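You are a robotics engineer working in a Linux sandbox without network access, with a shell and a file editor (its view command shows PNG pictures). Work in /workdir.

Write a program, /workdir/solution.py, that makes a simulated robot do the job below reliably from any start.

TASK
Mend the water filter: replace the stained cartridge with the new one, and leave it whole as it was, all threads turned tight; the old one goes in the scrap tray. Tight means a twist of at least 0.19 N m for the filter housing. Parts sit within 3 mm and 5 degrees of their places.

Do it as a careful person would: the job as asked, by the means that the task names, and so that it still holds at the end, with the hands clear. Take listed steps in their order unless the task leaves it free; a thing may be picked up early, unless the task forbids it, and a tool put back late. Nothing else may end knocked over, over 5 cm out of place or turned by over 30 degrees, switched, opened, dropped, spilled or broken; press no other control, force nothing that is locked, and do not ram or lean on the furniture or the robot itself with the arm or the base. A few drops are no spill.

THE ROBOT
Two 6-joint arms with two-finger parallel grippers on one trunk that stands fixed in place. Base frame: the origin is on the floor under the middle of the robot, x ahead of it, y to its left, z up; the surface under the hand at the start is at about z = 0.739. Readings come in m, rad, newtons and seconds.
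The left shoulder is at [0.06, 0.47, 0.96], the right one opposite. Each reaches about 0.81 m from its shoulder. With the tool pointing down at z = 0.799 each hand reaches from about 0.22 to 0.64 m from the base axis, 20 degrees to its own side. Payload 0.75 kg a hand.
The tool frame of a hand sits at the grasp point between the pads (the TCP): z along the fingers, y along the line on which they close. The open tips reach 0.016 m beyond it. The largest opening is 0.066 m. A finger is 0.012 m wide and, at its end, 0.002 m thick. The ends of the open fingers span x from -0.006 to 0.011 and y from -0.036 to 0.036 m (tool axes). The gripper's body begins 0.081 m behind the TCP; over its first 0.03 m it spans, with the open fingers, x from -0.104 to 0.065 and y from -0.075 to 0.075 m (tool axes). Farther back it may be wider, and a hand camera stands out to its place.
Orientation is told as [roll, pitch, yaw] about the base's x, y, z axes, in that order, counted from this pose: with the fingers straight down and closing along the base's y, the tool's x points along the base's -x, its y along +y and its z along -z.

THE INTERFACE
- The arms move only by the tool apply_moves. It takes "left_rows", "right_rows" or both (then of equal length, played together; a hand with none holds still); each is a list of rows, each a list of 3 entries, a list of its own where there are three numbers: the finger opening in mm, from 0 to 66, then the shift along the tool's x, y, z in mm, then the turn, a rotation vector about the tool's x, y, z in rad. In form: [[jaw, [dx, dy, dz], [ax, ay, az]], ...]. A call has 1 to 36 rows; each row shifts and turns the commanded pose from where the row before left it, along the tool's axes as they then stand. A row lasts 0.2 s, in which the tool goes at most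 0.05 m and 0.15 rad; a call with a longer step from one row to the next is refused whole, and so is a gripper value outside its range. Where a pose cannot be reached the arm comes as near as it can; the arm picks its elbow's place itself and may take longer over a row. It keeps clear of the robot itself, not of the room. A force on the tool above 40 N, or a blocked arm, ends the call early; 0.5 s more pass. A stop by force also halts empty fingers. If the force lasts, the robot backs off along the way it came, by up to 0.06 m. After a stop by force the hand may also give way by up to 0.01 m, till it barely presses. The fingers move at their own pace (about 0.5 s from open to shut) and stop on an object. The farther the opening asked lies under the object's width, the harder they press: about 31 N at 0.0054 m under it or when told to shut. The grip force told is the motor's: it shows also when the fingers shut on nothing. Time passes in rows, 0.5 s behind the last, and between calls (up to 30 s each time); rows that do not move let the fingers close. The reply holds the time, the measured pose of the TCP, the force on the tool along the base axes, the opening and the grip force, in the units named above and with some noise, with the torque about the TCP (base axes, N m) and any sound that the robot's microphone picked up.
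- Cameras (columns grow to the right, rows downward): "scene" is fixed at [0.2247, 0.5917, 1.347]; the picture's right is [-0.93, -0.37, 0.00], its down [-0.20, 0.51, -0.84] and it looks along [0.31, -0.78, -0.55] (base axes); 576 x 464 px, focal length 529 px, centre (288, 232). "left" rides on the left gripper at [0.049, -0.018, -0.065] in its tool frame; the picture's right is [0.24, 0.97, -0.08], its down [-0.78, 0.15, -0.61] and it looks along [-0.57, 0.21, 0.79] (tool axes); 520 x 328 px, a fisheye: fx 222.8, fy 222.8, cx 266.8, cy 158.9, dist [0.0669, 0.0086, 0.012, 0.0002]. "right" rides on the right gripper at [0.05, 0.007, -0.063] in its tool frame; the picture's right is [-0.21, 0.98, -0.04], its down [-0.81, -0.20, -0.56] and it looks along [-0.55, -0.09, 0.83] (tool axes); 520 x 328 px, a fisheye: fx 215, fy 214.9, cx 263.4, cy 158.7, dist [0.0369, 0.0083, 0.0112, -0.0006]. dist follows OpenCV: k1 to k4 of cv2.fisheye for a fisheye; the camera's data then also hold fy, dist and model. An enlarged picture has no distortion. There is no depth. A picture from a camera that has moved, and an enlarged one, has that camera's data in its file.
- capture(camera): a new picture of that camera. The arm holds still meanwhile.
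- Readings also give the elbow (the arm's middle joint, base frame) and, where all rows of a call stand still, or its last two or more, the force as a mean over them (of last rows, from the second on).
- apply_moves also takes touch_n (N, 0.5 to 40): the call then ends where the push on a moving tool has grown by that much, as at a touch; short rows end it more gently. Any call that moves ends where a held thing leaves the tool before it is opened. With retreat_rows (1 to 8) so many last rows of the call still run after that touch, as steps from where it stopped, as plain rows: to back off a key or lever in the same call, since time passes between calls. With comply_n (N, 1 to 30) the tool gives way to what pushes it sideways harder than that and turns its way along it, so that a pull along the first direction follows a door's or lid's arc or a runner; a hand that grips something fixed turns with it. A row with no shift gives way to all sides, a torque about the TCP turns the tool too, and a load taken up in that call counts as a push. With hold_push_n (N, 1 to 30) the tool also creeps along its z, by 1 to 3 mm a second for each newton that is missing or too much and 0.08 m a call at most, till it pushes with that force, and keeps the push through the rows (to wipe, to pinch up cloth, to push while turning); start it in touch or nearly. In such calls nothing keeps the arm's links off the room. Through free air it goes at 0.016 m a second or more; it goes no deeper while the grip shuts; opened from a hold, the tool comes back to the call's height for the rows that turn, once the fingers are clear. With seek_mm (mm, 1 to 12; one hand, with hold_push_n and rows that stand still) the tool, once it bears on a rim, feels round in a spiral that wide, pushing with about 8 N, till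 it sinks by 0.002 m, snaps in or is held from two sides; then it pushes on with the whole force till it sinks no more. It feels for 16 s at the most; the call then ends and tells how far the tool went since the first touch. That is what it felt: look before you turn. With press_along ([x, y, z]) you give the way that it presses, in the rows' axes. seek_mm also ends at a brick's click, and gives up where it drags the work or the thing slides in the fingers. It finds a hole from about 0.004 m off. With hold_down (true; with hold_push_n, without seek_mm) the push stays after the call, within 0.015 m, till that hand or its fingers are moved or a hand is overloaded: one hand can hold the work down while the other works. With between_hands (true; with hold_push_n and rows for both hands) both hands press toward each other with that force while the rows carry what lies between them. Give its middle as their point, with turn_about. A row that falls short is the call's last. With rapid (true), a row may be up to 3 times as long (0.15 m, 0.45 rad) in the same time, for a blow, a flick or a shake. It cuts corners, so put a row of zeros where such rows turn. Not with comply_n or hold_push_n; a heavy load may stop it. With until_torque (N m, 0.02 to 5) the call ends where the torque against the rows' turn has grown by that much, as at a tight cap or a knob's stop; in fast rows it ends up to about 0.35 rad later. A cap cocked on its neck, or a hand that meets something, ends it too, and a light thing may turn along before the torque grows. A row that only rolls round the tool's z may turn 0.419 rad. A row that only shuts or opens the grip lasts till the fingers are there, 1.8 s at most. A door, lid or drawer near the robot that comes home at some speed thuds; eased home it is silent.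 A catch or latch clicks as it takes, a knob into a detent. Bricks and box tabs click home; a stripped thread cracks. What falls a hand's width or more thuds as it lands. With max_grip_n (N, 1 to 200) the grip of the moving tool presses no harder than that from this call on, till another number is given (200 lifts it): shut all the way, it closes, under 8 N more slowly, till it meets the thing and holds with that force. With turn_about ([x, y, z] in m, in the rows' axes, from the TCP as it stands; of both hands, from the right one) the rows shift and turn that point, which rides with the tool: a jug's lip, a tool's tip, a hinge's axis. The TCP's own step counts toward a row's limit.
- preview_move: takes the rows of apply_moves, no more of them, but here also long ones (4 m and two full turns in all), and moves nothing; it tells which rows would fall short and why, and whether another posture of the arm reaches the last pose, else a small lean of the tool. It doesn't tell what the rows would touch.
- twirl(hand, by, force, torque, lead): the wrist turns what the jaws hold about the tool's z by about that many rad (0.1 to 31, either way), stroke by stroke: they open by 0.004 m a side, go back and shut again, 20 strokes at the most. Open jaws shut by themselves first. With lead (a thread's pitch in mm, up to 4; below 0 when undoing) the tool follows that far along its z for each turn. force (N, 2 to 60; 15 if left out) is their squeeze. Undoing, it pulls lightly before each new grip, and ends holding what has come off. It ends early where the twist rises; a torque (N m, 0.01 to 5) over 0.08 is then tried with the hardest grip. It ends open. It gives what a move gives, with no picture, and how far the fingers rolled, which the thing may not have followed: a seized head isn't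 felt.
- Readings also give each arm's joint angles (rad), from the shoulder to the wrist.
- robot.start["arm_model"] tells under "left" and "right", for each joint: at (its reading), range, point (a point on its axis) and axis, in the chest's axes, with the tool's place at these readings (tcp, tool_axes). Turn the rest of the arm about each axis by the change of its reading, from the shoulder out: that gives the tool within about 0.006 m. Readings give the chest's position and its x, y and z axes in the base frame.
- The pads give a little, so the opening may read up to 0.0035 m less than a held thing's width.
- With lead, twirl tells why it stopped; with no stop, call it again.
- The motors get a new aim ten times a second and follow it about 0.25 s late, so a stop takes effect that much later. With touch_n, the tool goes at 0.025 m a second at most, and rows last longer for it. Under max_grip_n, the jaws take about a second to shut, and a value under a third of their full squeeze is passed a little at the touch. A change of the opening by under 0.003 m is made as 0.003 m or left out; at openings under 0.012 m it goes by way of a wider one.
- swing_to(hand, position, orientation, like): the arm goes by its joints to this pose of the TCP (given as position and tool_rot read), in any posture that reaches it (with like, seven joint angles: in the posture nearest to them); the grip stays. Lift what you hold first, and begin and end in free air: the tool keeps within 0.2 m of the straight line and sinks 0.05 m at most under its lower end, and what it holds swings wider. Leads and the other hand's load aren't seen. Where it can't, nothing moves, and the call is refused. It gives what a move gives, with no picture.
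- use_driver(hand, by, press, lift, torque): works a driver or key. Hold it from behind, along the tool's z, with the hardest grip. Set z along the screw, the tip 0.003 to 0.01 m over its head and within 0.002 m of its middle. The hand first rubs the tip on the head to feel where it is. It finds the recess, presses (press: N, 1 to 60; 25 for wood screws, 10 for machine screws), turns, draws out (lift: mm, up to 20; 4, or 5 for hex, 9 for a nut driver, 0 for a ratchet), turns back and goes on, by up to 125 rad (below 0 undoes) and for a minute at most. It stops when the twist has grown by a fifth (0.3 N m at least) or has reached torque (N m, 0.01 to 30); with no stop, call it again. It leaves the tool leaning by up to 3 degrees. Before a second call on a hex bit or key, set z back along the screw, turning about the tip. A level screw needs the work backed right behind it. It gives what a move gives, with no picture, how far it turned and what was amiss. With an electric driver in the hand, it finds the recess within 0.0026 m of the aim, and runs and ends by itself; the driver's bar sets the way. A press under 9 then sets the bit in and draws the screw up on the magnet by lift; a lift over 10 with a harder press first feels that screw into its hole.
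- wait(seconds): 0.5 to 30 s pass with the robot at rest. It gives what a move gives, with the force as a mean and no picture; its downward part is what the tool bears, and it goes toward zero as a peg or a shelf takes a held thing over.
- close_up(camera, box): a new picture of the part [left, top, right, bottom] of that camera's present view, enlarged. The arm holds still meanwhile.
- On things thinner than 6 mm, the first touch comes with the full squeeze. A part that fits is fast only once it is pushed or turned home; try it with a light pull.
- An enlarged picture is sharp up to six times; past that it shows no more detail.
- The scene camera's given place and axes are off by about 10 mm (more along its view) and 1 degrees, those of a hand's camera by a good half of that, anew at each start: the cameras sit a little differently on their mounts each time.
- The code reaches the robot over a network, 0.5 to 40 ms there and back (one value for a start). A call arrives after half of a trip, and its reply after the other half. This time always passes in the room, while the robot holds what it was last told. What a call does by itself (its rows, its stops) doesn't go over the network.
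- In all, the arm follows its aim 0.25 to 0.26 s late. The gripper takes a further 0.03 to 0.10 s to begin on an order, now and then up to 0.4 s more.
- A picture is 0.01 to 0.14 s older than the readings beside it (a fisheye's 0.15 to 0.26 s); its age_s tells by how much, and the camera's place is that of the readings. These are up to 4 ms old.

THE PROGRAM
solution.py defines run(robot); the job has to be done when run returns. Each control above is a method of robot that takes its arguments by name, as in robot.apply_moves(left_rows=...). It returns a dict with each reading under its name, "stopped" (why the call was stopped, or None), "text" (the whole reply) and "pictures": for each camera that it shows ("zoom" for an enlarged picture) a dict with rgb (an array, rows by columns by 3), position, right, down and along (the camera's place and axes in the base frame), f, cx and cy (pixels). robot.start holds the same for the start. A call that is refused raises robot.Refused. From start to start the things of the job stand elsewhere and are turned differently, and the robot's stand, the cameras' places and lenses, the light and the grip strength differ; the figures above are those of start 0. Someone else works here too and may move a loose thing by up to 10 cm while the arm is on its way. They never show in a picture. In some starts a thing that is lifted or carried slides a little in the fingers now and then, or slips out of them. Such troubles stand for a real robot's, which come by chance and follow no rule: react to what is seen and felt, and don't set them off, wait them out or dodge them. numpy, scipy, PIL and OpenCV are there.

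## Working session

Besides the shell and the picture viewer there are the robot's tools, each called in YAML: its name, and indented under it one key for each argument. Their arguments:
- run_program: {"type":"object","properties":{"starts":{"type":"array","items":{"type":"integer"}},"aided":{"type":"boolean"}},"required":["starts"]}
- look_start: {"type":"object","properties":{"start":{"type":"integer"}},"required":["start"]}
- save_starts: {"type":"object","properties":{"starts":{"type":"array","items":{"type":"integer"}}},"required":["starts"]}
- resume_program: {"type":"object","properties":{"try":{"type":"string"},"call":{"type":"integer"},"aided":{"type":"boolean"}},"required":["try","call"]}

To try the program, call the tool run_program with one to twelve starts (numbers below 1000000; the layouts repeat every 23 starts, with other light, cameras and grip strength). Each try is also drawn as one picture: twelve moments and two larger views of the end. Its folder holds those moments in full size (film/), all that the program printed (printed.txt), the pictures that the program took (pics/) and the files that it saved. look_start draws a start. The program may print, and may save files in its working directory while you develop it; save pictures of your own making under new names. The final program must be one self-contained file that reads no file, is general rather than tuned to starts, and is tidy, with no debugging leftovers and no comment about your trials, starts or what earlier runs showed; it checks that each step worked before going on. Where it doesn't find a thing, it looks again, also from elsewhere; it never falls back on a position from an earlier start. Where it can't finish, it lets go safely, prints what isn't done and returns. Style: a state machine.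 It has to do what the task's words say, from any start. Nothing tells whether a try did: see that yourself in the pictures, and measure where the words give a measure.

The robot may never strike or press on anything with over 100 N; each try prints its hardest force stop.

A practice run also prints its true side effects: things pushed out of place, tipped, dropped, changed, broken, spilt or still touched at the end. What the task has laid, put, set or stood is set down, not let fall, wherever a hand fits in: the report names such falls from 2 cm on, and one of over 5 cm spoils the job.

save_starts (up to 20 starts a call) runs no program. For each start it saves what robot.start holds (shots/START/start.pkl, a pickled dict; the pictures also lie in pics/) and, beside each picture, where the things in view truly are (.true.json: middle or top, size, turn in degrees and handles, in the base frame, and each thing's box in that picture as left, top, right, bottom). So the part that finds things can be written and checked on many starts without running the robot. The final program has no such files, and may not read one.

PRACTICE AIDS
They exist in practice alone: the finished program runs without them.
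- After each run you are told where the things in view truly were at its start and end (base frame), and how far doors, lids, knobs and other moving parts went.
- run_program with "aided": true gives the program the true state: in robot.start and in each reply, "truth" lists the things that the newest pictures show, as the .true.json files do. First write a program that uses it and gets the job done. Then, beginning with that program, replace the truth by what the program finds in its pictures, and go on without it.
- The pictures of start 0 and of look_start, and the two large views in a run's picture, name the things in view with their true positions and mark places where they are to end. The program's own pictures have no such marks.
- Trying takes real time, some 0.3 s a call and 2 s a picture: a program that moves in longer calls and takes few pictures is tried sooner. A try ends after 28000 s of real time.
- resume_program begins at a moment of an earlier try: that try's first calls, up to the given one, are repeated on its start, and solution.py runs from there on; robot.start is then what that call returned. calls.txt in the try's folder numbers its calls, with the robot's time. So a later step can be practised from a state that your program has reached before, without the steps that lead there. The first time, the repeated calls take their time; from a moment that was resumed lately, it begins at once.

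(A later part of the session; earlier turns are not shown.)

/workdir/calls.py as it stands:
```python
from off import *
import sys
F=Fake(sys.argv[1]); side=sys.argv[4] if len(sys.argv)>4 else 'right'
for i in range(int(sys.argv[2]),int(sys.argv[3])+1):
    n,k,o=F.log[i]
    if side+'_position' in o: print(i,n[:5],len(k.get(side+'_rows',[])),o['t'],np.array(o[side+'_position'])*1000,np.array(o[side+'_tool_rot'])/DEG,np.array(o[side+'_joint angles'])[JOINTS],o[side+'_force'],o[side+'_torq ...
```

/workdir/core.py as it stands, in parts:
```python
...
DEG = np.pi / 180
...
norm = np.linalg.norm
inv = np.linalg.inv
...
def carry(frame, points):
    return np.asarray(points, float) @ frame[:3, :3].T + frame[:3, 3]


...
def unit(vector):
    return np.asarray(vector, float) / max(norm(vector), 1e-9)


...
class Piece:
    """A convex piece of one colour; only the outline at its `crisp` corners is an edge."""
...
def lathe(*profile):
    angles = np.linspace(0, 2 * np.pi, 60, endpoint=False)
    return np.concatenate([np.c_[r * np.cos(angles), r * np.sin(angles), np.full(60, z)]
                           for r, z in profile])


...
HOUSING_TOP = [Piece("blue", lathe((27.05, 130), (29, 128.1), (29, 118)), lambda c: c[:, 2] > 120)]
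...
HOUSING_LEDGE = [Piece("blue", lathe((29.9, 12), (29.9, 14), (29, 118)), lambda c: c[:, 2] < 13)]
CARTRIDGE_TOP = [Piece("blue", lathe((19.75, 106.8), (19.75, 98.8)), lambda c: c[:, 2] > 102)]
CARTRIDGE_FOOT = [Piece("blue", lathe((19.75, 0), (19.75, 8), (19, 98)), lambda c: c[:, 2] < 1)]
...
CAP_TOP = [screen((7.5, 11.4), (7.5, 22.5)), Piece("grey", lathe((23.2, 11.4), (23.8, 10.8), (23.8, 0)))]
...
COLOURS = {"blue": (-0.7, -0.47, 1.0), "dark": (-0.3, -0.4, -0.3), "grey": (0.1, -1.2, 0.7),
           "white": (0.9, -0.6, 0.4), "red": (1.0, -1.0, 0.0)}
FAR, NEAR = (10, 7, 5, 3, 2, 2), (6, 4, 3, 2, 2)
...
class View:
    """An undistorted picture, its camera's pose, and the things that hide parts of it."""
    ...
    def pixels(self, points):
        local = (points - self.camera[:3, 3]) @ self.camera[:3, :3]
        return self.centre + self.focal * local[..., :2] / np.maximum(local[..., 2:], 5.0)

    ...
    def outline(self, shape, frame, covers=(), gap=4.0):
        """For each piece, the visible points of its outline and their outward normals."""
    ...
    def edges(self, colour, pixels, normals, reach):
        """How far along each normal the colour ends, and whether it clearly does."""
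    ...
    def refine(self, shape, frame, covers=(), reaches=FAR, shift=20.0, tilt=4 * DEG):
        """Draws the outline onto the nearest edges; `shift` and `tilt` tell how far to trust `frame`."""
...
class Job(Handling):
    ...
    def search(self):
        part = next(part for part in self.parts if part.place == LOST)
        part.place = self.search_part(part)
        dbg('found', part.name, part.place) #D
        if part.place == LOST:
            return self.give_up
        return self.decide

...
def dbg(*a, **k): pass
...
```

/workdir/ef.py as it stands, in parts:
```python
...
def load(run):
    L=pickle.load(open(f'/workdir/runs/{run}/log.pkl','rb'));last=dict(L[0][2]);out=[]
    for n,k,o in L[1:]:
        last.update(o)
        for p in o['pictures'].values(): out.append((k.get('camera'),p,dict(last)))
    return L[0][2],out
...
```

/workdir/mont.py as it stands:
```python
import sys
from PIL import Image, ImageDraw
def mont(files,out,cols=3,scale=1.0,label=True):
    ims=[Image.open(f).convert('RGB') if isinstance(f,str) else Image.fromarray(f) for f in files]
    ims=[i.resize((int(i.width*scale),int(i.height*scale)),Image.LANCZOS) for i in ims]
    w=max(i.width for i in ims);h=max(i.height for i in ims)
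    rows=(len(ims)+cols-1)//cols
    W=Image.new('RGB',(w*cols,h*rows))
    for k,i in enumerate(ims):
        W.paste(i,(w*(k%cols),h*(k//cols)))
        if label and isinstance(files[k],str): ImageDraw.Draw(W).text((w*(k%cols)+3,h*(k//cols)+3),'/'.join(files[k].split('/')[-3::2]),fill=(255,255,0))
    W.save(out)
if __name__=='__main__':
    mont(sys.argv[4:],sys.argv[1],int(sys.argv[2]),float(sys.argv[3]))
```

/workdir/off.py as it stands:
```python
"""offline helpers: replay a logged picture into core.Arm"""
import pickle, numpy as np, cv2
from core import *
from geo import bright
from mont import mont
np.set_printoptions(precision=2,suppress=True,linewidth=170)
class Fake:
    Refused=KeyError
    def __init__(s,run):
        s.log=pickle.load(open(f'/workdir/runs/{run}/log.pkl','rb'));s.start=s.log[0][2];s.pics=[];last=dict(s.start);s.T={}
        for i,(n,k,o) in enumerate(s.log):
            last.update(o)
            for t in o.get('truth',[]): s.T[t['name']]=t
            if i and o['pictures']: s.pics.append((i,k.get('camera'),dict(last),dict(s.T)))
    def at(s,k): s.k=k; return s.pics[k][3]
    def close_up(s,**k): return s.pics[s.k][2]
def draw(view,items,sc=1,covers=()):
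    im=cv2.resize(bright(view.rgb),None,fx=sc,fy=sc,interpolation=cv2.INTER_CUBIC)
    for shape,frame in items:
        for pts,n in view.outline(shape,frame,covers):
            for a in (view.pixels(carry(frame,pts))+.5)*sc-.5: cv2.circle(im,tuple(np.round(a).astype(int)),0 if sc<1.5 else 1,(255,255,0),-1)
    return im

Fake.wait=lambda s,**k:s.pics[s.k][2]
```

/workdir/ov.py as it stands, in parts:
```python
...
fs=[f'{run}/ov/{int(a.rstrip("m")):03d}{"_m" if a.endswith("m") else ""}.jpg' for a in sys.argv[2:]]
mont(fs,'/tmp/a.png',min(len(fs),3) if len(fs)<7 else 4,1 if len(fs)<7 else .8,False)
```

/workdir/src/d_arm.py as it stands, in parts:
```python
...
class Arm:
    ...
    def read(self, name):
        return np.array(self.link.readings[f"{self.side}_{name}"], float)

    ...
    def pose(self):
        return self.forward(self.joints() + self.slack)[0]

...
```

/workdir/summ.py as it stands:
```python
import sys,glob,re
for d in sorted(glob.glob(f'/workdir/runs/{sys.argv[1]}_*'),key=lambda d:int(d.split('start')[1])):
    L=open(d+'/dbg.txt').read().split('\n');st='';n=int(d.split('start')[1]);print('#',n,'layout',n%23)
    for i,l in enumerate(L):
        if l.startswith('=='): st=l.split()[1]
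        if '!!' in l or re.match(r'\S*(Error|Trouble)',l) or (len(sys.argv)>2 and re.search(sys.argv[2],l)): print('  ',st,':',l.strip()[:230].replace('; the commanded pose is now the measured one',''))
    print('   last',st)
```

```bash
cd /workdir && python summ.py 021 'caught|left slack|^tug|^base' | grep -v "Trouble\|^   last" | cut -c1-210 | awk '!s[$0]++' | head -70; sed -n '/== unscrew/,/== recover/p' runs/021_start103/dbg.txt | grep "stroke\|true\|tug"
```

```text
# 92 layout 0
   survey : base [ 454.83 -143.03  735.74] 0.9998180464800107 [ 0.    0.37  0.19 -0.99  1.03  3.8 ]
   survey_tray : left slack [-0.   -0.47  0.73  0.97 -2.77 -0.7 ] [ 463.45 -147.34  741.69] 0.4538462173964517
   take_housing : tug 5.877630261509239 12.655116156569989 7.090051070542586
   scrap_old : !! call 246 334.6 ['left hand out of reach, approached as far as the arm can: row 10 (row 10: joint 6 at its end (1 is at the shoulder); short by 0.006 m and 0.087 rad)']
   scrap_old : !! call 247 335.4 ['left hand out of reach, approached as far as the arm can: row 1 (row 1: joint 6 at its end (1 is at the shoulder); short by 0.006 m and 0.087 rad)']
   screw_on : !! call 421 567.2 ['stopped in row 24 (right hand): the torque grew by the amount asked']
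# 93 layout 1
   survey : base [470.18 -83.09 741.07] 1.023012905409508 [ 0.    0.5  -0.15 -3.68  0.48  0.27]
   survey_tray : left slack [ 0.   -0.03 -0.18 -0.67 -0.46 -0.12] [464.3  -73.03 744.62] 0.19665108205948334
   take_housing : tug 7.904787887585371 14.379890277886261 6.106537051390205
   scrap_old : !! call 223 310.5 ['left hand out of reach, approached as far as the arm can: row 10 (row 10: joint 6 at its end (1 is at the shoulder); short by 0.004 m and 0.07 rad)']
   scrap_old : !! call 224 311.2 ['left hand out of reach, approached as far as the arm can: row 1 (row 1: joint 6 at its end (1 is at the shoulder); short by 0.004 m and 0.087 rad)']
# 94 layout 2
   survey : base [ 455.02 -118.86  741.24] 0.9922107164781013 [ 0.    0.17 -0.57 -0.97 -0.23  0.2 ]
   survey_tray : left slack [-0.   -0.5   0.29 -0.05 -1.49 -3.48] [ 455.88 -116.41  741.61] -0.6729930814757222
   take_housing : tug 7.596568828639533 13.690612079432185 6.580500048096837
   hand_over : !! call 183 244.7 ['heard: thud, thud']
# 95 layout 3
   survey : base [ 364.14 -127.59  728.8 ] 1.00205087673025 [0.   0.2  0.16 1.06 1.03 2.09]
   survey_tray : left slack [ 0.    0.25 -0.71 -4.56 -1.35  0.72] [ 391.2  -126.58  739.59] -0.7176197290104281
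   take_housing : tug 5.432815800608637 15.140143696899827 9.773536079392443
   scrap_old : !! call 237 321.3 ['left hand out of reach, approached as far as the arm can: row 8 (row 8: joint 6 at its end (1 is at the shoulder); short by 0.004 m and 0.07 rad)']
   scrap_old : !! call 238 322.0 ['left hand out of reach, approached as far as the arm can: row 1 (row 1: joint 6 at its end (1 is at the shoulder); short by 0.005 m and 0.087 rad)']
   screw_on : !! call 421 546.3 ['stopped in row 15 (right hand): the torque grew by the amount asked']
   tighten : !! call 447 574.8 ["right hand out of reach, approached as far as the arm can: row 1 (row 1: the arm can't take that pose from this posture; short by 0.0 m and 0.052 rad)"]
# 96 layout 4
   survey : base [ 426.33 -127.06  729.4 ] 1.1159325399859625 [ 0.    0.46  0.42  2.34 -0.99 -3.61]
   survey_tray : left slack [-0.   -0.47  0.73  2.08 -0.19 -1.54] [ 421.45 -145.8   735.02] 2.063120366646046
   take_housing : tug 6.149254562244209 13.730170889859096 7.655568661203915
   hand_over : !! call 183 239.9 ['heard: thud']
# 97 layout 5
   survey : base [386.24 -86.38 731.61] 1.084947170512064 [ 0.    0.06 -0.48  2.65 -1.91 -1.2 ]
   survey_tray : left slack [-0.    0.22 -0.55  2.73  1.08  4.12] [ 369.91 -106.98  734.11] 1.4789718399413354
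   take_housing : tug 6.707944488873977 16.421328179740385 9.362183718768506
   scrap_old : !! call 215 296.0 ['left hand out of reach, approached as far as the arm can: row 8 (row 8: joint 6 at its end (1 is at the shoulder); short by 0.003 m and 0.052 rad)']
   scrap_old : !! call 216 296.8 ['left hand out of reach, approached as far as the arm can: row 1 (row 1: joint 6 at its end (1 is at the shoulder); short by 0.004 m and 0.087 rad)']
# 98 layout 6
   survey : base [464.55 -97.77 728.2 ] 1.00479206801942 [ 0.    0.75 -0.07 -1.02 -1.53 -0.48]
   survey_tray : left slack [-0.   -0.21 -0.43  1.52 -1.94 -0.22] [ 462.07 -104.74  738.72] 0.3652466023081624
   take_housing : tug 5.468444065570225 12.810594627966111 6.872459752356463
   hand_over : !! call 187 251.4 ['heard: thud']
# 99 layout 7
   survey : base [ 415.03 -117.71  736.67] 0.974869556692928 [ 0.    0.52  0.11 -0.01 -0.52  1.14]
   survey_tray : left slack [ 0.   -0.57 -0.3   2.67 -0.02  0.87] [ 404.87 -128.08  744.98] 2.0296200262751225
   take_housing : tug 5.528340340842419 11.986918969934322 6.381717909004919
   scrap_old : !! call 223 311.1 ['left hand out of reach, approached as far as the arm can: row 9 (row 9: joint 6 at its end (1 is at the shoulder); short by 0.005 m and 0.087 rad)']
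   scrap_old : !! call 224 311.9 ['left hand out of reach, approached as far as the arm can: row 1 (row 1: joint 6 at its end (1 is at the shoulder); short by 0.004 m and 0.087 rad)']
   fit_new : !! call 242 337.2 ['stopped in row 5 (right hand): the held thing left the tool']
# 100 layout 8
   survey : base [425.08 -70.37 735.18] 0.9486746108157317 [ 0.    0.16 -0.33 -0.63  0.72 -2.28]
   survey_tray : left slack [-0.   -0.33  0.47 -5.47 -1.98  1.65] [446.81 -50.79 738.99] -2.3306683683471294
   take_housing : tug 4.714222166067884 12.844421792159892 7.841759440377132
   park : !! call 116 166.3 ['heard: thud']
   take_housing : !! call 139 195.9 ['stopped in row 3 (right hand): the torque grew by the amount asked']
   take_housing : caught 2.79951357476972 [ 0.06 -0.04  0.03]
   take_housing : !! call 141 197.8 ['stopped in row 4 (right hand): the torque grew by the amount asked']
   take_housing : caught 2.746962237692708 [ 0.07 -0.05  0.  ]
   take_housing : !! call 143 200.2 ['stopped in row 5 (right hand): the torque grew by the amount asked']
   take_housing : caught 2.647956979183812 [ 0.05 -0.11  0.03]
   take_housing : tug 4.758899444998406 11.093599685740628 6.401100559001179
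   scrap_old : !! call 276 371.9 ['left hand out of reach, approached as far as the arm can: row 12 (row 12: joint 6 at its end (1 is at the shoulder); short by 0.004 m and 0.052 rad)']
   scrap_old : !! call 277 372.6 ['left hand out of reach, approached as far as the arm can: row 1 (row 1: joint 6 at its end (1 is at the shoulder); short by 0.005 m and 0.087 rad)']
   fit_housing : !! call 361 475.9 ['stopped in row 4 (right hand): the held thing left the tool']
# 103 layout 11
   survey : base [420.17 -90.76 729.8 ] 1.015724233774934 [-0.    0.55  0.16  4.73  0.59 -0.14]
   survey_tray : left slack [ 0.   -0.27 -0.21 -4.65 -1.83 -2.79] [453.64 -95.67 741.3 ] 0.9225590432372854
   take_housing : tug 6.195199187504841 5.396016670883569 7.235476044237771
   take_housing : tug 6.878223940022167 13.263178341414005 6.602718458376103
   scrap_old : !! call 279 407.8 ['left hand out of reach, approached as far as the arm can: row 9 (row 9: joint 6 at its end (1 is at the shoulder); short by 0.007 m and 0.105 rad)']
stroke [-0.72 -0.21  0.23] 59.1
stroke [-0.67 -0.13  2.86] 58.3
   true filter housing [0.434, -0.108, 0.842] -166.0 0 [0.775, 0.908]
tug 6.195199187504841 5.396016670883569 7.235476044237771
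   true filter housing [0.443, -0.125, 0.843] 2.0 0 [0.777, 0.909]
   true stained cartridge [0.443, -0.125, 0.824] -94.0 0 [0.77, 0.879]
   true water filter [0.456, -0.066, 0.833] -95.0 0 [0.736, 0.931]
stroke [-1.36 -0.35  7.19] 58.0
stroke [-1.03 -0.71  7.37] 59.1
   true filter housing [0.442, -0.125, 0.843] -67.0 0 [0.777, 0.91]
tug 6.878223940022167 13.263178341414005 6.602718458376103
   true filter housing [0.441, -0.126, 0.979] 97.0 1 [0.912, 1.046]
   true centring cap [0.443, -0.126, 0.882] -93.0 0 [0.871, 0.894]
   true filter housing [0.363, -0.318, 0.802] 83.0 0 [0.736, 0.869]
   true stained cartridge [0.442, -0.126, 0.825] -94.0 1 [0.769, 0.88]
   true centring cap [0.444, -0.125, 0.919] -93.0 1 [0.908, 0.931]
   true centring cap [0.324, -0.014, 0.747] -74.0 0 [0.736, 0.759]
   true stained cartridge [0.41, 0.068, 1.005] -33.0 66 [0.957, 1.053]
   true stained cartridge [0.521, 0.174, 0.76] 6.0 90 [0.733, 0.786]
   true new cartridge [0.444, -0.124, 0.825] 105.0 2 [0.769, 0.88]
   true new cartridge [0.443, -0.125, 0.824] 105.0 0 [0.77, 0.879]
   true centring cap [0.443, -0.124, 0.882] -89.0 0 [0.871, 0.894]
   true new cartridge [0.447, -0.127, 0.824] 107.0 0 [0.77, 0.879]
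   true filter housing [0.447, -0.127, 0.842] -65.0 0 [0.776, 0.908]
   true water filter [0.458, -0.067, 0.833] -93.0 0 [0.736, 0.931]
   true centring cap [0.443, -0.126, 0.882] -88.0 0 [0.871, 0.894]
stroke [-2.91 -0.83  7.08] 59.1
stroke [-2.86 -0.84  4.35] 58.1
stroke [-2.69 -0.74  1.64] 59.1
   true filter housing [0.447, -0.127, 0.836] -9.0 0 [0.77, 0.903]
   true filter housing [0.447, -0.127, 0.836] -24.0 0 [0.77, 0.903]
```

```bash
cd /workdir && grep -n "^tug" -B6 runs/021_start103/dbg.txt | head -8; python - <<'E'
from off import *
F=Fake('021_start103'); print([(k,p[0]) for k,p in enumerate(F.pics) if 19<k<26])
E
python calls.py 021_start103 78 92;  python calls.py 021_start93 214 225 left; python calls.py 021_start95 443 449
```

```text
66-    pic 22 top housingTrue [1.] [76] 
67-  grasp miss [-0.14  0.58  0.49] [-0.06  0.12  0.03]
68-    pic 23 held housing [1.   0.91] [63 23] 
69-    pic 23 filter [0. 0. 0. 1.] [  0   0   0 113] 
70-    pic 24 held housing [1. 1.] [61 22] 
71-    pic 24 filter [0. 0. 0. 1.] [  0   0   0 108] 
72:tug 6.195199187504841 5.396016670883569 7.235476044237771
--
[(20, 81), (21, 84), (22, 87), (23, 92), (24, 98), (25, 109)]
78 apply 8 122.4 [ 434.  -103.7  950.6] [-4.81 -1.2  46.52] [ 0.81  0.61  1.04 -0.08  1.47  0.  ] [-2.8, -3.5, -1.0] [0.06, -0.05, 0.03] 0.0659 0.1
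79 apply 8 124.5 [ 434.6 -102.7  951.2] [   5.21   -0.57 -116.2 ] [ 0.81  0.61  1.02 -0.09  1.48  2.84] [-3.3, -3.9, -0.3] [0.03, -0.05, 0.02] 0.0659 0.1
80 wait 0 125.6 [ 434.6 -102.7  951.2] [   5.1    -0.63 -116.31] [ 0.81  0.62  1.02 -0.09  1.49  2.85] [-4.9, -3.7, -1.7] [0.06, -0.08, 0.02] 0.0659 0.0
82 apply 12 128.7 [ 434.5 -101.   932.4] [   4.98    0.92 -116.48] [ 0.81  0.61  1.1  -0.08  1.39  2.85] [1.0, 1.2, 1.6] [-0.07, 0.04, 0.01] 0.0659 0.0
83 wait 0 129.8 [ 434.5 -101.   932.4] [   4.98    0.92 -116.48] [ 0.81  0.61  1.1  -0.08  1.39  2.85] [0.8, 0.6, 1.2] [-0.09, 0.06, -0.01] 0.0659 0.0
85 apply 13 133.1 [ 433.9 -102.5  930.4] [   5.1    0.4 -116.2] [ 0.81  0.61  1.1  -0.08  1.4   2.85] [1.4, 1.1, 1.5] [-0.12, 0.07, 0.04] 0.0659 0.0
86 wait 0 134.1 [ 433.9 -102.5  930.4] [   5.1    0.4 -116.2] [ 0.81  0.61  1.1  -0.08  1.4   2.85] [0.6, 1.2, 1.3] [-0.12, 0.03, -0.02] 0.0659 0.1
88 apply 9 136.6 [ 434.1 -102.   897.8] [   4.98    0.4  -115.79] [ 0.81  0.63  1.17 -0.08  1.3   2.85] [0.2, 0.8, 1.7] [-0.09, 0.04, 0.05] 0.0659 0.1
89 apply 2 137.8 [ 433.6 -101.5  897.6] [   4.93    0.4  -115.68] [ 0.81  0.64  1.17 -0.08  1.3   2.85] [0.7, 0.4, 5.4] [0.08, 0.35, -0.02] 0.0591 28.0
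90 apply 24 143.1 [ 434.3 -100.4  898.4] [-4.58 -2.29 46.98] [ 0.81  0.64  1.17 -0.08  1.3   0.01] [2.2, 2.3, 3.5] [0.18, -0.07, -0.07] 0.0591 27.9
91 wait 0 144.2 [ 434.3 -100.4  898.4] [-4.58 -2.29 46.98] [ 0.81  0.64  1.17 -0.08  1.3   0.01] [2.5, 2.1, 3.1] [0.16, -0.08, -0.05] 0.0591 28.0
214 apply 2 297.9 [444.4 217.9 772.8] [ 0.52  0.52 90.18] [0.57 0.65 1.61 0.02 0.88 2.14] [-0.7, 0.0, 1.0] [0.02, 0.12, 0.0] 0.0394 26.3
215 apply 2 298.9 [444.8 217.7 772.1] [ 0.4   0.57 90.18] [0.57 0.65 1.61 0.02 0.88 2.14] [0.4, -0.6, 1.5] [0.11, 0.09, 0.04] 0.0394 25.8
216 apply 2 299.8 [445.  217.6 771.9] [ 0.4   0.52 90.18] [0.57 0.65 1.61 0.02 0.88 2.14] [-3.8, 2.8, 7.7] [-0.13, -0.06, 0.02] 0.0394 26.4
217 apply 2 301.8 [445.  217.6 771.9] [ 0.4   0.52 90.18] [0.57 0.65 1.61 0.02 0.88 2.14] [-1.3, 0.8, 0.4] [-0.02, 0.0, -0.01] 0.0496 0.1
218 apply 9 304.1 [442.  219.4 812.8] [ 1.32  0.   89.9 ] [0.58 0.57 1.59 0.02 0.99 2.13] [-0.2, 0.1, -2.2] [-0.09, -0.04, 0.01] 0.0496 0.0
219 apply 5 305.7 [442.5 218.7 912.7] [ 1.2   0.11 89.73] [0.58 0.42 1.48 0.01 1.26 2.13] [0.6, -0.2, -1.1] [-0.11, -0.07, -0.03] 0.0496 0.1
220 apply 2 306.8 [442.  219.3 913.1] [ 1.32  0.   89.73] [0.58 0.42 1.48 0.01 1.26 2.14] [1.8, -0.4, -2.3] [-0.09, -0.06, -0.01] 0.0661 0.1
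221 wait 0 307.9 [442.  219.3 913.1] [ 1.32  0.   89.73] [0.58 0.42 1.48 0.01 1.26 2.14] [0.7, -0.4, -1.9] [-0.08, -0.05, 0.0] 0.0661 0.1
223 apply 36 310.5 [413.7 230.7 948.9] [  0.4    1.78 141.58] [0.59 0.26 1.61 0.01 1.25 3.06] [4.1, -2.7, -0.7] [0.04, 0.09, -0.03] 0.0661 0.1
224 apply 7 311.2 [413.8 231.  948.9] [  0.4    1.78 141.69] [0.59 0.26 1.61 0.01 1.25 3.06] [3.3, -1.3, -0.9] [0.0, 0.01, 0.0] 0.0661 0.1
225 apply 0 313.8 [413.8 231.1 948.9] [  0.4    1.78 141.81] [0.59 0.26 1.61 0.01 1.25 3.06] [1.8, -1.7, -0.6] [0.09, 0.05, -0.02] 0.0661 0.1
443 apply 1 571.1 [ 372.8 -126.3  886.8] [-0.69 -1.72 42.57] [ 0.84  0.45  1.53 -0.02  1.14  0.1 ] [-1.1, -2.2, 11.0] [-0.01, -0.06, 0.33] 0.057 32.8
444 apply 1 571.8 [ 372.8 -126.4  886.8] [-0.63 -1.72 41.42] [ 0.84  0.45  1.53 -0.02  1.14  0.12] [-0.8, -2.7, 8.4] [0.09, -0.11, 0.37] 0.057 33.2
445 apply 1 572.5 [ 372.8 -126.4  886.8] [-0.63 -1.66 39.99] [ 0.84  0.45  1.53 -0.02  1.14  0.15] [-1.4, -3.7, 6.8] [0.03, -0.2, 0.37] 0.057 33.6
446 apply 1 573.3 [ 372.9 -126.5  886.8] [-0.57 -1.72 38.62] [ 0.84  0.45  1.53 -0.02  1.14  0.17] [-1.3, -3.8, 7.7] [0.07, -0.22, 0.36] 0.057 32.7
447 apply 2 574.8 [ 372.  -127.1  886.9] [-0.57 -1.49 38.62] [ 0.84  0.45  1.53 -0.02  1.14  0.17] [-0.4, -1.7, -0.9] [0.05, -0.03, -0.02] 0.066 0.0
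448 apply 9 577.1 [ 369.7 -128.7  928.5] [-0.57 -1.49 38.62] [ 0.84  0.39  1.48 -0.02  1.25  0.17] [0.5, 0.8, -1.9] [0.06, -0.07, 0.03] 0.066 0.1
449 wait 0 578.2 [ 369.7 -128.7  928.5] [-0.57 -1.49 38.62] [ 0.84  0.39  1.48 -0.02  1.25  0.17] [0.3, 0.7, -1.9] [0.01, -0.08, 0.03] 0.066 0.0
```

```bash
cd /workdir && python calls.py 021_start103 91 102; python - <<'E'
from off import *
F=Fake('021_start103')
for k in (22,23,24,25):
    T=F.at(k); print(k,[(T[n]['centre'],T[n]['yaw'],T[n]['tilt'],T[n]['foot_top_z']) for n in ('filter housing','water filter')])
E
```

```text
91 wait 0 144.2 [ 434.3 -100.4  898.4] [-4.58 -2.29 46.98] [ 0.81  0.64  1.17 -0.08  1.3   0.01] [2.5, 2.1, 3.1] [0.16, -0.08, -0.05] 0.0591 28.0
93 apply 2 145.3 [ 431.6 -102.6  898.7] [-4.58 -1.09 47.33] [ 0.81  0.64  1.16 -0.08  1.32  0.  ] [1.8, 1.8, -14.4] [0.07, -0.06, -0.01] 0.0591 28.3
94 apply 2 146.3 [ 428.6 -104.9  898.8] [-4.47  0.   47.33] [ 0.81  0.64  1.16 -0.08  1.34  0.  ] [-1.6, -2.1, -18.0] [0.11, -0.18, 0.01] 0.0591 28.1
95 apply 2 147.2 [ 427.4 -106.   901.7] [-4.58  0.69 47.38] [ 0.81  0.64  1.15 -0.08  1.36  0.  ] [-3.0, -2.6, -21.5] [0.01, -0.23, 0.01] 0.0591 28.1
96 apply 2 148.2 [ 426.9 -106.7  905.4] [-4.58  1.09 47.5 ] [ 0.81  0.64  1.14 -0.08  1.38 -0.  ] [-2.9, -1.0, -21.8] [-0.12, -0.19, 0.07] 0.0591 28.2
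97 wait 0 149.2 [ 426.9 -106.7  905.4] [-4.58  1.09 47.5 ] [ 0.81  0.64  1.14 -0.08  1.38 -0.  ] [-1.8, -1.4, -22.1] [-0.03, -0.23, 0.05] 0.0591 27.7
99 apply 2 150.4 [ 444.5 -109.4  906.5] [-5.5  -2.01 46.24] [ 0.79  0.63  1.14 -0.1   1.33  0.01] [0.6, -3.0, -8.7] [-0.34, -0.06, 0.05] 0.0591 28.4
100 apply 2 151.5 [ 447.7 -109.5  911.1] [-5.39 -2.98 45.72] [ 0.78  0.63  1.14 -0.1   1.32  0.01] [2.0, -2.0, -2.8] [-0.04, 0.05, -0.01] 0.0659 0.1
101 apply 9 154.0 [ 437.  -100.   966.7] [-4.98 -4.3  46.18] [ 0.81  0.58  1.04 -0.09  1.45  0.01] [1.2, 0.1, -2.3] [0.06, -0.05, 0.0] 0.0659 0.0
102 wait 0 155.5 [437.3 -99.3 968.4] [-5.04 -4.41 46.18] [ 0.81  0.58  1.03 -0.09  1.46  0.01] [-0.4, 0.1, -1.4] [0.06, -0.07, 0.01] 0.0659 0.0
22 [([0.434, -0.108, 0.842], -166.0, 0, [0.775, 0.908]), ([0.452, -0.049, 0.833], -100.0, 0, [0.736, 0.931])]
23 [([0.434, -0.108, 0.843], -4.0, 0, [0.777, 0.909]), ([0.452, -0.049, 0.833], -100.0, 0, [0.736, 0.931])]
24 [([0.425, -0.116, 0.849], -4.0, 3, [0.781, 0.917]), ([0.446, -0.059, 0.836], -103.0, 3, [0.733, 0.939])]
25 [([0.443, -0.125, 0.843], 2.0, 0, [0.777, 0.909]), ([0.456, -0.066, 0.833], -95.0, 0, [0.736, 0.931])]
```

```bash
cd /workdir && for s in 94 97 98; do grep -m1 -B7 "^found" runs/021_start$s/dbg.txt | grep pic; done; grep "search" runs/021_start96/dbg.txt | head; grep -h "top .*True" runs/01[78]*/dbg.txt | sed 's/.*top //; s/True//; s/\[0\.  */[/' | awk -F'[][]' '{k=$1; v=$2+0; n[k]++; if(v<0.9)a[k]++; if(v<0.8)b[k]++; if(v<0.7)c[k]++} END{for(k in n)print k,n[k],a[k],b[k],c[k]}'
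```

```text
    pic 47 search NONE
    pic 47 top stained cartridgeFalse [0.33] [27] 
    pic 47 top stained cartridgeFalse [0.34] [29] 
    pic 47 top stained cartridgeFalse [0.48] [27] 
    pic 48 search NONE
    pic 48 top stained cartridgeFalse [0.59] [27] 
    pic 48 top stained cartridgeTrue [0.67] [27] 
    pic 55 search NONE
    pic 55 top new cartridgeFalse [0.54] [28] 
    pic 55 top new cartridgeFalse [0.54] [28] 
    pic 55 top new cartridgeFalse [0.52] [27] 
    pic 56 search NONE
    pic 56 top new cartridgeFalse [0.38] [26] 
    pic 56 top new cartridgeTrue [0.63] [27] 
    pic 50 top stained cartridgeFalse [0.3] [27] 
    pic 50 top stained cartridgeFalse [0.37] [27] 
    pic 50 top stained cartridgeFalse [0.] [27] 
    pic 51 search NONE
    pic 51 top stained cartridgeFalse [0.48] [27] 
    pic 51 top stained cartridgeFalse [0.54] [26] 
    pic 51 top stained cartridgeTrue [0.81] [27] 
== search 46.6
    pic 13 search NONE
== search 245.0
    pic 47 search filter [0.   0.99] [  0 105] 
    pic 49 search NONE
    pic 50 search NONE
    pic 51 search NONE
    pic 52 search NONE
    pic 53 search NONE
    pic 54 search NONE
new cartridge  157   
centring cap  194 129 48 16
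housing  526   
stained cartridge  62   
```

```bash
cd /workdir && cat >> off.py <<'E'

import glob,re
def logged(pat,tag,step=1):
    for d in sorted(glob.glob(f'/workdir/runs/{pat}')):
        try: fits=pickle.load(open(d+'/fits.pkl','rb'))
        except FileNotFoundError: continue
        fits=[f for f in fits if re.search(tag,f[1])][::step]
        if not fits: continue
        F=Fake(d.split('/')[-1])
        for n,t,shape,frame,cam,covers in fits:
            v=View(F.pics[n][2]['pictures']['zoom'],cam); v.covers=covers
            yield d.split('/')[-1],n,t,[Piece(c,p,lambda _,k=k:k) for c,p,k in shape],frame,v
E
cat > t1.py <<'E'
from off import *
D=list(logged('018*','(top centring capTrue|held centring)'))
pickle.dump([(a,b,c,f,v) for a,b,c,s,f,v in D],open('/tmp/cap.pkl','wb'))
print(len(D))
def ev(shape):
    r=np.array([v.refine(shape,f,reaches=(3,2,2),tilt=.5*DEG).shares[-1] for *_,f,v in D]); return r
for col in [(0.1,-1.2,0.7),(-.3,-.4,-.3),(-.4,-1,.7),(-.5,-.8,.5),(0,-1,.4)]:
    COLOURS['grey']=col
    for d in D: d[-1]._layers={}
    r=ev(CAP_TOP); print(col,np.percentile(r,[0,10,50,90]))
COLOURS['grey']=(0.1,-1.2,0.7)
for d in D: d[-1]._layers={}
r=ev(CAP_TOP); ims=[]
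for k in np.argsort(r)[[0,5,12]]:
    *_,f,v=D[k]; ft=v.refine(CAP_TOP,f,reaches=(3,2,2),tilt=.5*DEG); pts,n=v.outline(CAP_TOP,ft.pose)[1]; px=v.pixels(carry(ft.pose,pts)); o,c=v.edges('grey',px,n,3)
    print(D[k][:3],r[k],c.mean(),np.round(o[::3],1))
    im=draw(v,[(CAP_TOP,ft.pose)],2.5); x,y=(px.mean(0)*2.5).astype(int); ims.append(im[max(y-250,0):y+250,max(x-250,0):x+250])
mont(ims,'/tmp/a.png',3,1,False)
E
python t1.py
```

```text
185
(0.1, -1.2, 0.7) [0.61 0.71 0.83 1.  ]
(-0.3, -0.4, -0.3) [0.22 0.64 0.83 1.  ]
(-0.4, -1, 0.7) [0.59 0.68 0.86 1.  ]
(-0.5, -0.8, 0.5) [0.45 0.69 0.84 1.  ]
(0, -1, 0.4) [0.55 0.69 0.82 1.  ]
('018_start78', 67, 'held centring cap') 0.6133333333333333 0.6533333333333333 [ 0.1 -0.5  0.1  0.   0.  -0.1  0.  -0.3 -0.2  0.1 -0.   0.6 -0.3  0.  -0.5 -0.8  0.8  0.   0.   0.   0.   0.   0.  -0.2  0.1]
('018_start80', 39, 'held centring cap') 0.6597938144329897 0.7216494845360825 [ 0.   0.2  0.  -0.  -0.1 -0.2 -0.2  0.1  0.1 -0.2  2.   0.3 -0.   0.8  0.  -0.2 -0.   0.2 -0.3 -0.1  0.1  0.   0.   0.   0.   0.   0.   0.   0.   0.  -0.2 -0.   0. ]
('018_start56', 39, 'held centring cap') 0.6835443037974683 0.7088607594936709 [ 0.2 -0.1 -0.5 -0.1  0.   0.1  1.8  0.1  0.   0.  -0.1 -0.   0.2  0.  -0.1  0.1  0.2  0.   0.   0.   0.   0.   0.   0.  -0.2 -0.1  0.2]
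```

View /tmp/a.png

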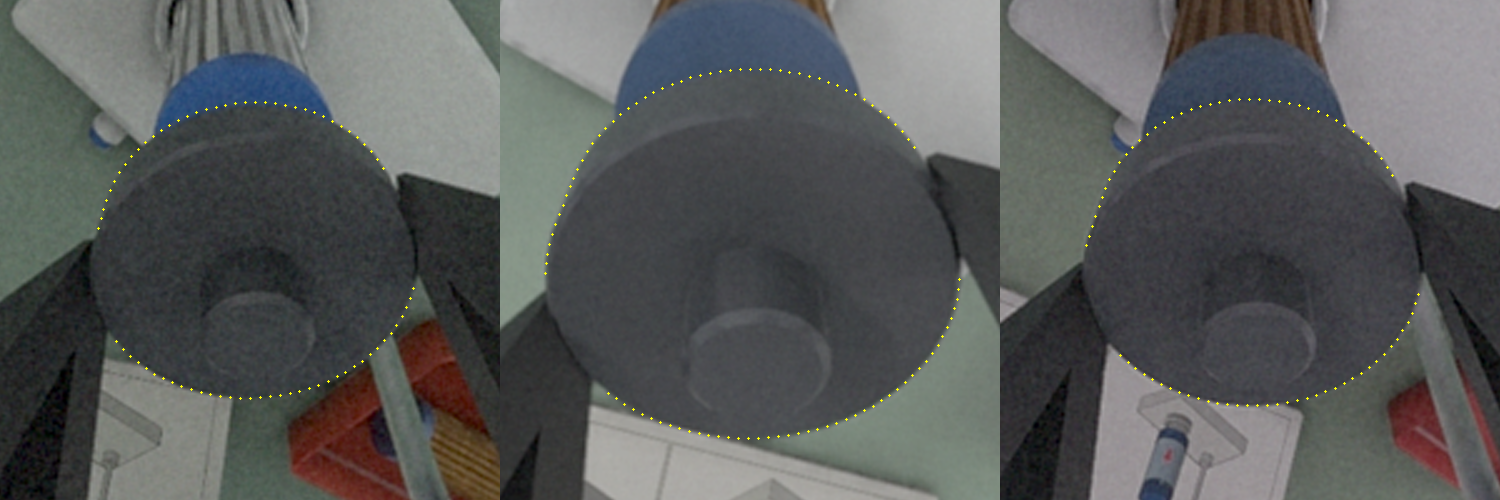

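```bash
cd /workdir && cat > t1.py <<'E'
from off import *
D=pickle.load(open('/tmp/cap.pkl','rb'))
for name,fn in dict(a=lambda c:-c.max(2),b=lambda c:c.min(2)-2*c.max(2),c=lambda c:.5*c.min(2)-1.3*c.max(2),d=lambda c:c.min(2)-1.5*c.max(2),e=lambda c:.8*c.min(2)-c.max(2)-.4*c[...,1]).items():
    r=[];dz=[]
    for *_,f,v in D:
        L=fn(cv2.GaussianBlur(v.rgb,(0,0),.8)); v._layers={('grey',.8):L,('dark',.8):L}
        ft=v.refine(CAP_TOP,f,reaches=(3,2,2),tilt=.5*DEG); r.append(ft.shares[-1]); dz.append(ft.pose[2,3]-f[2,3])
    print(name,np.percentile(r,[0,10,50,90]),np.mean(dz),np.std(dz))
import collections
for tag in ('held stained','held new','held housing'):
    S=collections.defaultdict(list)
    D=list(logged('018*',tag,1 if 'hous' not in tag else 3))
    for col in ('blue','red','white','dark'):
        foot=(HOUSING_LEDGE if 'hous' in tag else CARTRIDGE_FOOT)[0]; top=HOUSING_TOP if 'hous' in tag else CARTRIDGE_TOP
        sh=top+[Piece(col,foot.corners,lambda _:foot.crisp)]
        r=np.array([v.refine(sh,f,reaches=(3,2,2)).shares for *_,f,v in D]); print(tag,col,len(r),np.percentile(r,[0,10,50],axis=0).T.round(2).tolist())
E
python t1.py
```

```text
a [0.37 0.71 0.89 1.  ] 0.1590335368743274 0.25116604226752026
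b [0.51 0.79 0.95 1.  ] 0.2546781924116283 0.3547724006317255
c [0.47 0.75 0.94 1.  ] 0.2222333420736572 0.3167732551920874
d [0.38 0.77 0.97 1.  ] 0.3072142800559357 0.3882095547470755
e [0.54 0.77 0.95 1.  ] 0.21651880218518504 0.29285422747368484
held stained blue 31 [[0.86, 0.97, 1.0], [0.58, 0.61, 0.75]]
held stained red 31 [[0.93, 1.0, 1.0], [0.0, 0.0, 0.89]]
held stained white 31 [[0.92, 0.97, 1.0], [0.0, 0.05, 0.3]]
held stained dark 31 [[0.86, 0.97, 1.0], [0.53, 0.6, 0.74]]
held new blue 71 [[0.98, 1.0, 1.0], [0.5, 0.57, 0.81]]
held new red 71 [[1.0, 1.0, 1.0], [0.0, 0.0, 0.64]]
held new white 71 [[0.98, 1.0, 1.0], [0.12, 0.3, 0.62]]
held new dark 71 [[0.98, 1.0, 1.0], [0.04, 0.17, 0.42]]
held housing blue 90 [[0.83, 0.92, 0.98], [0.43, 0.54, 0.78]]
held housing red 90 [[0.86, 0.92, 0.98], [0.0, 0.0, 0.0]]
held housing white 90 [[0.85, 0.92, 0.98], [0.0, 0.0, 0.2]]
held housing dark 90 [[0.84, 0.91, 0.98], [0.17, 0.39, 0.89]]
```

```bash
cd /workdir && cat > t1.py <<'E'
from off import *
COLOURS['b0']=(-.6,-.4,1); COLOURS['b2']=(-.8,-.6,.9); COLOURS['br']=(.3,-.8,-.2)
ims=[]
for tag in ('held stained','held new','held housing'):
    D=list(logged('018*',tag,1 if 'hous' not in tag else 3))
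    for col in ('b0','b2','br','blue'):
        foot=(HOUSING_LEDGE if 'hous' in tag else CARTRIDGE_FOOT)[0]; top=HOUSING_TOP if 'hous' in tag else CARTRIDGE_TOP
        sh=top+[Piece(col,foot.corners,lambda _:foot.crisp)]
        fs=[v.refine(sh,f,reaches=(3,2,2)) for *_,f,v in D]
        r=np.array([f.shares for f in fs]); print(tag,col,len(r),np.percentile(r,[0,10,50],axis=0).T.round(2).tolist())
    for k in np.argsort(r[:,1])[[0,4,9,-3]]:
        v=D[k][-1]; ft=fs[k]; pts,n=v.outline(sh,ft.pose)[1]; px=v.pixels(carry(ft.pose,pts))
        im=draw(v,[(sh,ft.pose)],3); x,y=(px.mean(0)*3).astype(int); ims.append(im[max(y-100,0):y+120,max(x-190,0):x+190])
mont(ims,'/tmp/a.png',4,1,False)
E
python t1.py
```

```text
held stained b0 31 [[0.93, 0.97, 1.0], [0.0, 0.26, 0.68]]
held stained b2 31 [[0.86, 0.97, 1.0], [0.42, 0.59, 0.7]]
held stained br 31 [[0.86, 0.97, 1.0], [0.56, 0.6, 0.75]]
held stained blue 31 [[0.86, 0.97, 1.0], [0.58, 0.61, 0.75]]
held new b0 71 [[0.98, 1.0, 1.0], [0.0, 0.33, 0.89]]
held new b2 71 [[1.0, 1.0, 1.0], [0.14, 0.36, 0.65]]
held new br 71 [[1.0, 1.0, 1.0], [0.04, 0.14, 0.36]]
held new blue 71 [[0.98, 1.0, 1.0], [0.5, 0.57, 0.81]]
held housing b0 90 [[0.83, 0.91, 0.97], [0.43, 0.54, 0.73]]
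held housing b2 90 [[0.83, 0.92, 0.98], [0.23, 0.52, 0.89]]
held housing br 90 [[0.84, 0.92, 0.98], [0.23, 0.41, 0.87]]
held housing blue 90 [[0.83, 0.92, 0.98], [0.43, 0.54, 0.78]]
```

View /tmp/a.png

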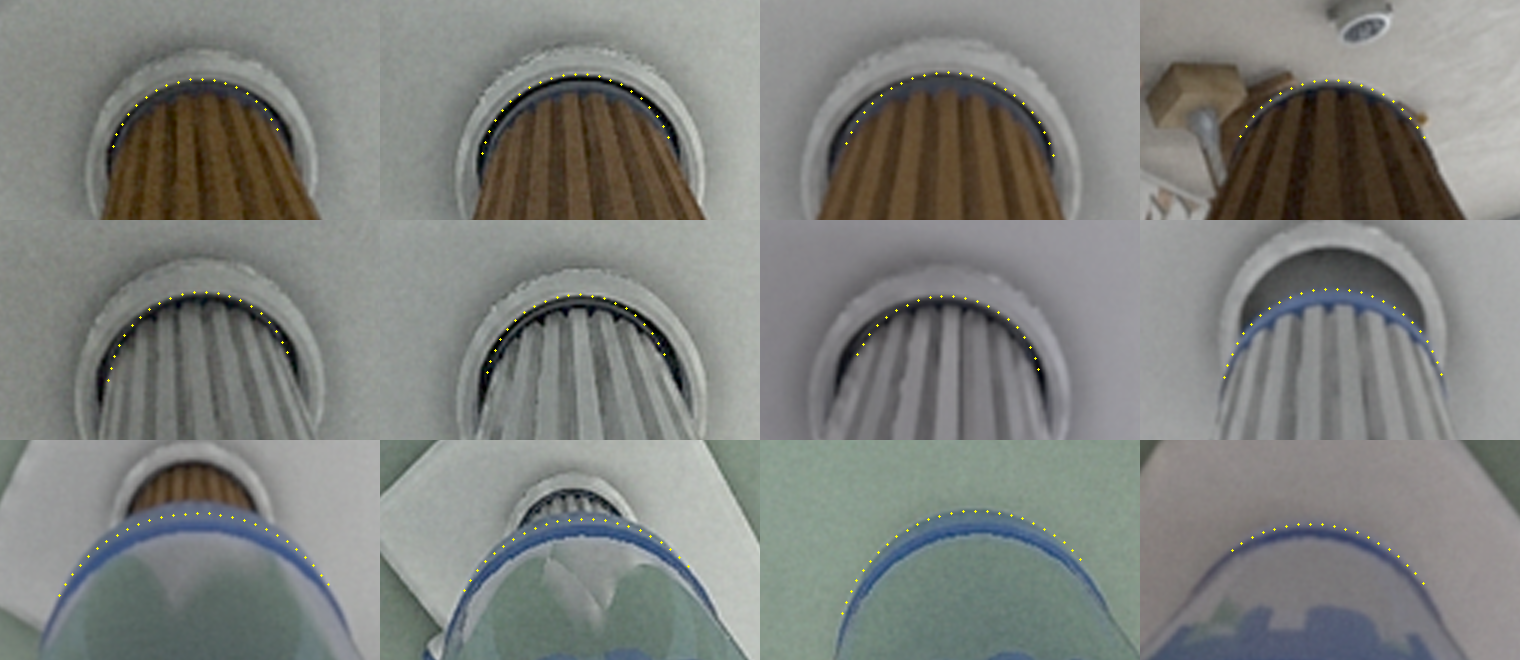

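```bash
cd /workdir && cat > t1.py <<'E'
from off import *
COLOURS['b0']=(-.6,-.4,1); COLOURS['b2']=(-.8,-.6,.9)
D=[]
for pat in ('018*','021*'):
  for d in sorted(glob.glob('runs/'+pat)):
    L=open(d+'/dbg.txt').read().split('\n'); i=[k for k,l in enumerate(L) if l.startswith('tug')][0]; pic=int(L[i-1].split()[1])-1
    X=[x for x in logged(d.split('/')[1],'held housing|^filter') if x[1]==pic]
    D.append((X[0],X[1]))
var={'ledge':lathe((29.9,12),(29.9,14),(29,118)),'both':lathe((29.4,0),(29.9,12),(29.9,14),(29,118)),'both2':lathe((29.9,0),(29.9,12),(29.9,14),(29,118))}
print('cam', np.array([norm(carry(inv(b[4]),a[5].camera[:3,3])[:2]) for a,b in D]).round(0))
for vn,c in var.items():
  for col in ('b0','blue','b2'):
    sh=HOUSING_TOP+[Piece(col,c,lambda c:c[:,2]<13)]; E=[];S=[]
    for a,b in D:
        v=a[5]; ft=v.refine(sh,a[4],reaches=NEAR); o=carry(inv(b[4]),ft.pose[:3,3]); e=unit(carry(inv(b[4]),v.camera[:3,3])[:2]); E.append(o[:2]@e); S.append(ft.shares[1])
    print(vn,col,np.round(E,1),round(np.mean(E),2),round(np.std(E),2),np.percentile(S,[0,50]))
E
python t1.py; grep -c "^lowered\| lowered" runs/01[78]*/dbg.txt | tr '\n' ' ' | sed 's/runs.//g; s/.dbg.txt//g'
```

```text
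cam [48. 57. 46. 57. 42. 52. 49. 57. 44. 56. 52. 50. 50. 47. 53. 54. 52. 45. 58. 53.]
ledge b0 [ 0.5  0.8  0.3  0.8 -0.1 -0.1 -0.8  0.9  0.6  1.2 -0.7 -0.1  0.5  0.6  1.   0.5 -0.7 -0.2  1.6  0.1] 0.32 0.64 [0.57 0.76]
ledge blue [ 0.2 -0.4 -0.1  0.  -0.3 -0.6 -1.5  0.2  0.4  1.2 -1.  -0.7  0.1  0.2  1.1  0.2 -0.8 -0.6 -0.5 -0.5] -0.17 0.65 [0.5  0.75]
ledge b2 [-0.1 -0.7 -0.4 -0.4 -0.5 -0.8 -1.6 -0.8  0.2 -1.6 -1.  -1.  -0.4 -0.2 -0.7 -0.2 -0.8 -0.8 -0.9 -0.6] -0.66 0.44 [0.64 0.94]
both b0 [ 0.2  0.1  0.1  0.3 -0.2 -0.2 -0.3 -0.4  0.4 -0.3  0.2 -0.5  0.1  0.3 -0.   0.3 -0.4 -0.5  0.2  0.1] -0.03 0.28 [0.58 0.88]
both blue [ 0.1  0.2 -0.5  0.3 -0.5 -1.2 -2.6 -0.3  0.2 -0.3  0.1 -1.5 -0.2 -0.1 -0.1  0.1 -0.9 -0.9  0.3 -0.5] -0.4 0.7 [0.48 0.8 ]
both b2 [-0.4 -1.5 -0.9 -1.  -0.6 -1.6 -2.6 -0.1  0.  -0.2 -2.1 -1.7 -1.  -0.5 -1.2 -0.8 -1.4 -1.1 -1.1 -1.1] -1.03 0.65 [0.42 0.71]
both2 b0 [-0.3 -0.4 -0.4 -0.3 -0.7 -0.8 -0.8 -0.9 -0.1 -0.9 -0.3 -1.1 -0.5 -0.2 -0.6 -0.3 -1.  -1.  -0.3 -0.4] -0.56 0.3 [0.52 0.84]
both2 blue [-0.4 -0.3 -1.1 -0.2 -0.9 -1.7 -3.1 -0.8 -0.2 -0.8 -0.3 -2.1 -0.5 -0.7 -0.6 -0.7 -1.7 -1.5 -0.2 -1.1] -0.94 0.73 [0.52 0.78]
both2 b2 [-1.  -2.1 -1.4 -1.6 -1.  -2.1 -3.1 -0.6 -0.5 -0.7 -2.5 -2.3 -1.5 -1.  -1.9 -1.4 -2.  -1.7 -1.9 -1.7] -1.6 0.66 [0.42 0.73]
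017_start53:5 017_start54:5 017_start55:0 017_start56:0 017_start57:5 017_start69:5 017_start70:0 017_start71:5 017_start72:0 017_start73:0 017_start74:5 017_start75:5 018_start55:5 018_start56:5 018_start70:5 018_start72:5 018_start73:5 018_start76:5 018_start77:6 018_start78:5 018_start79:6 018_start80:6 
```

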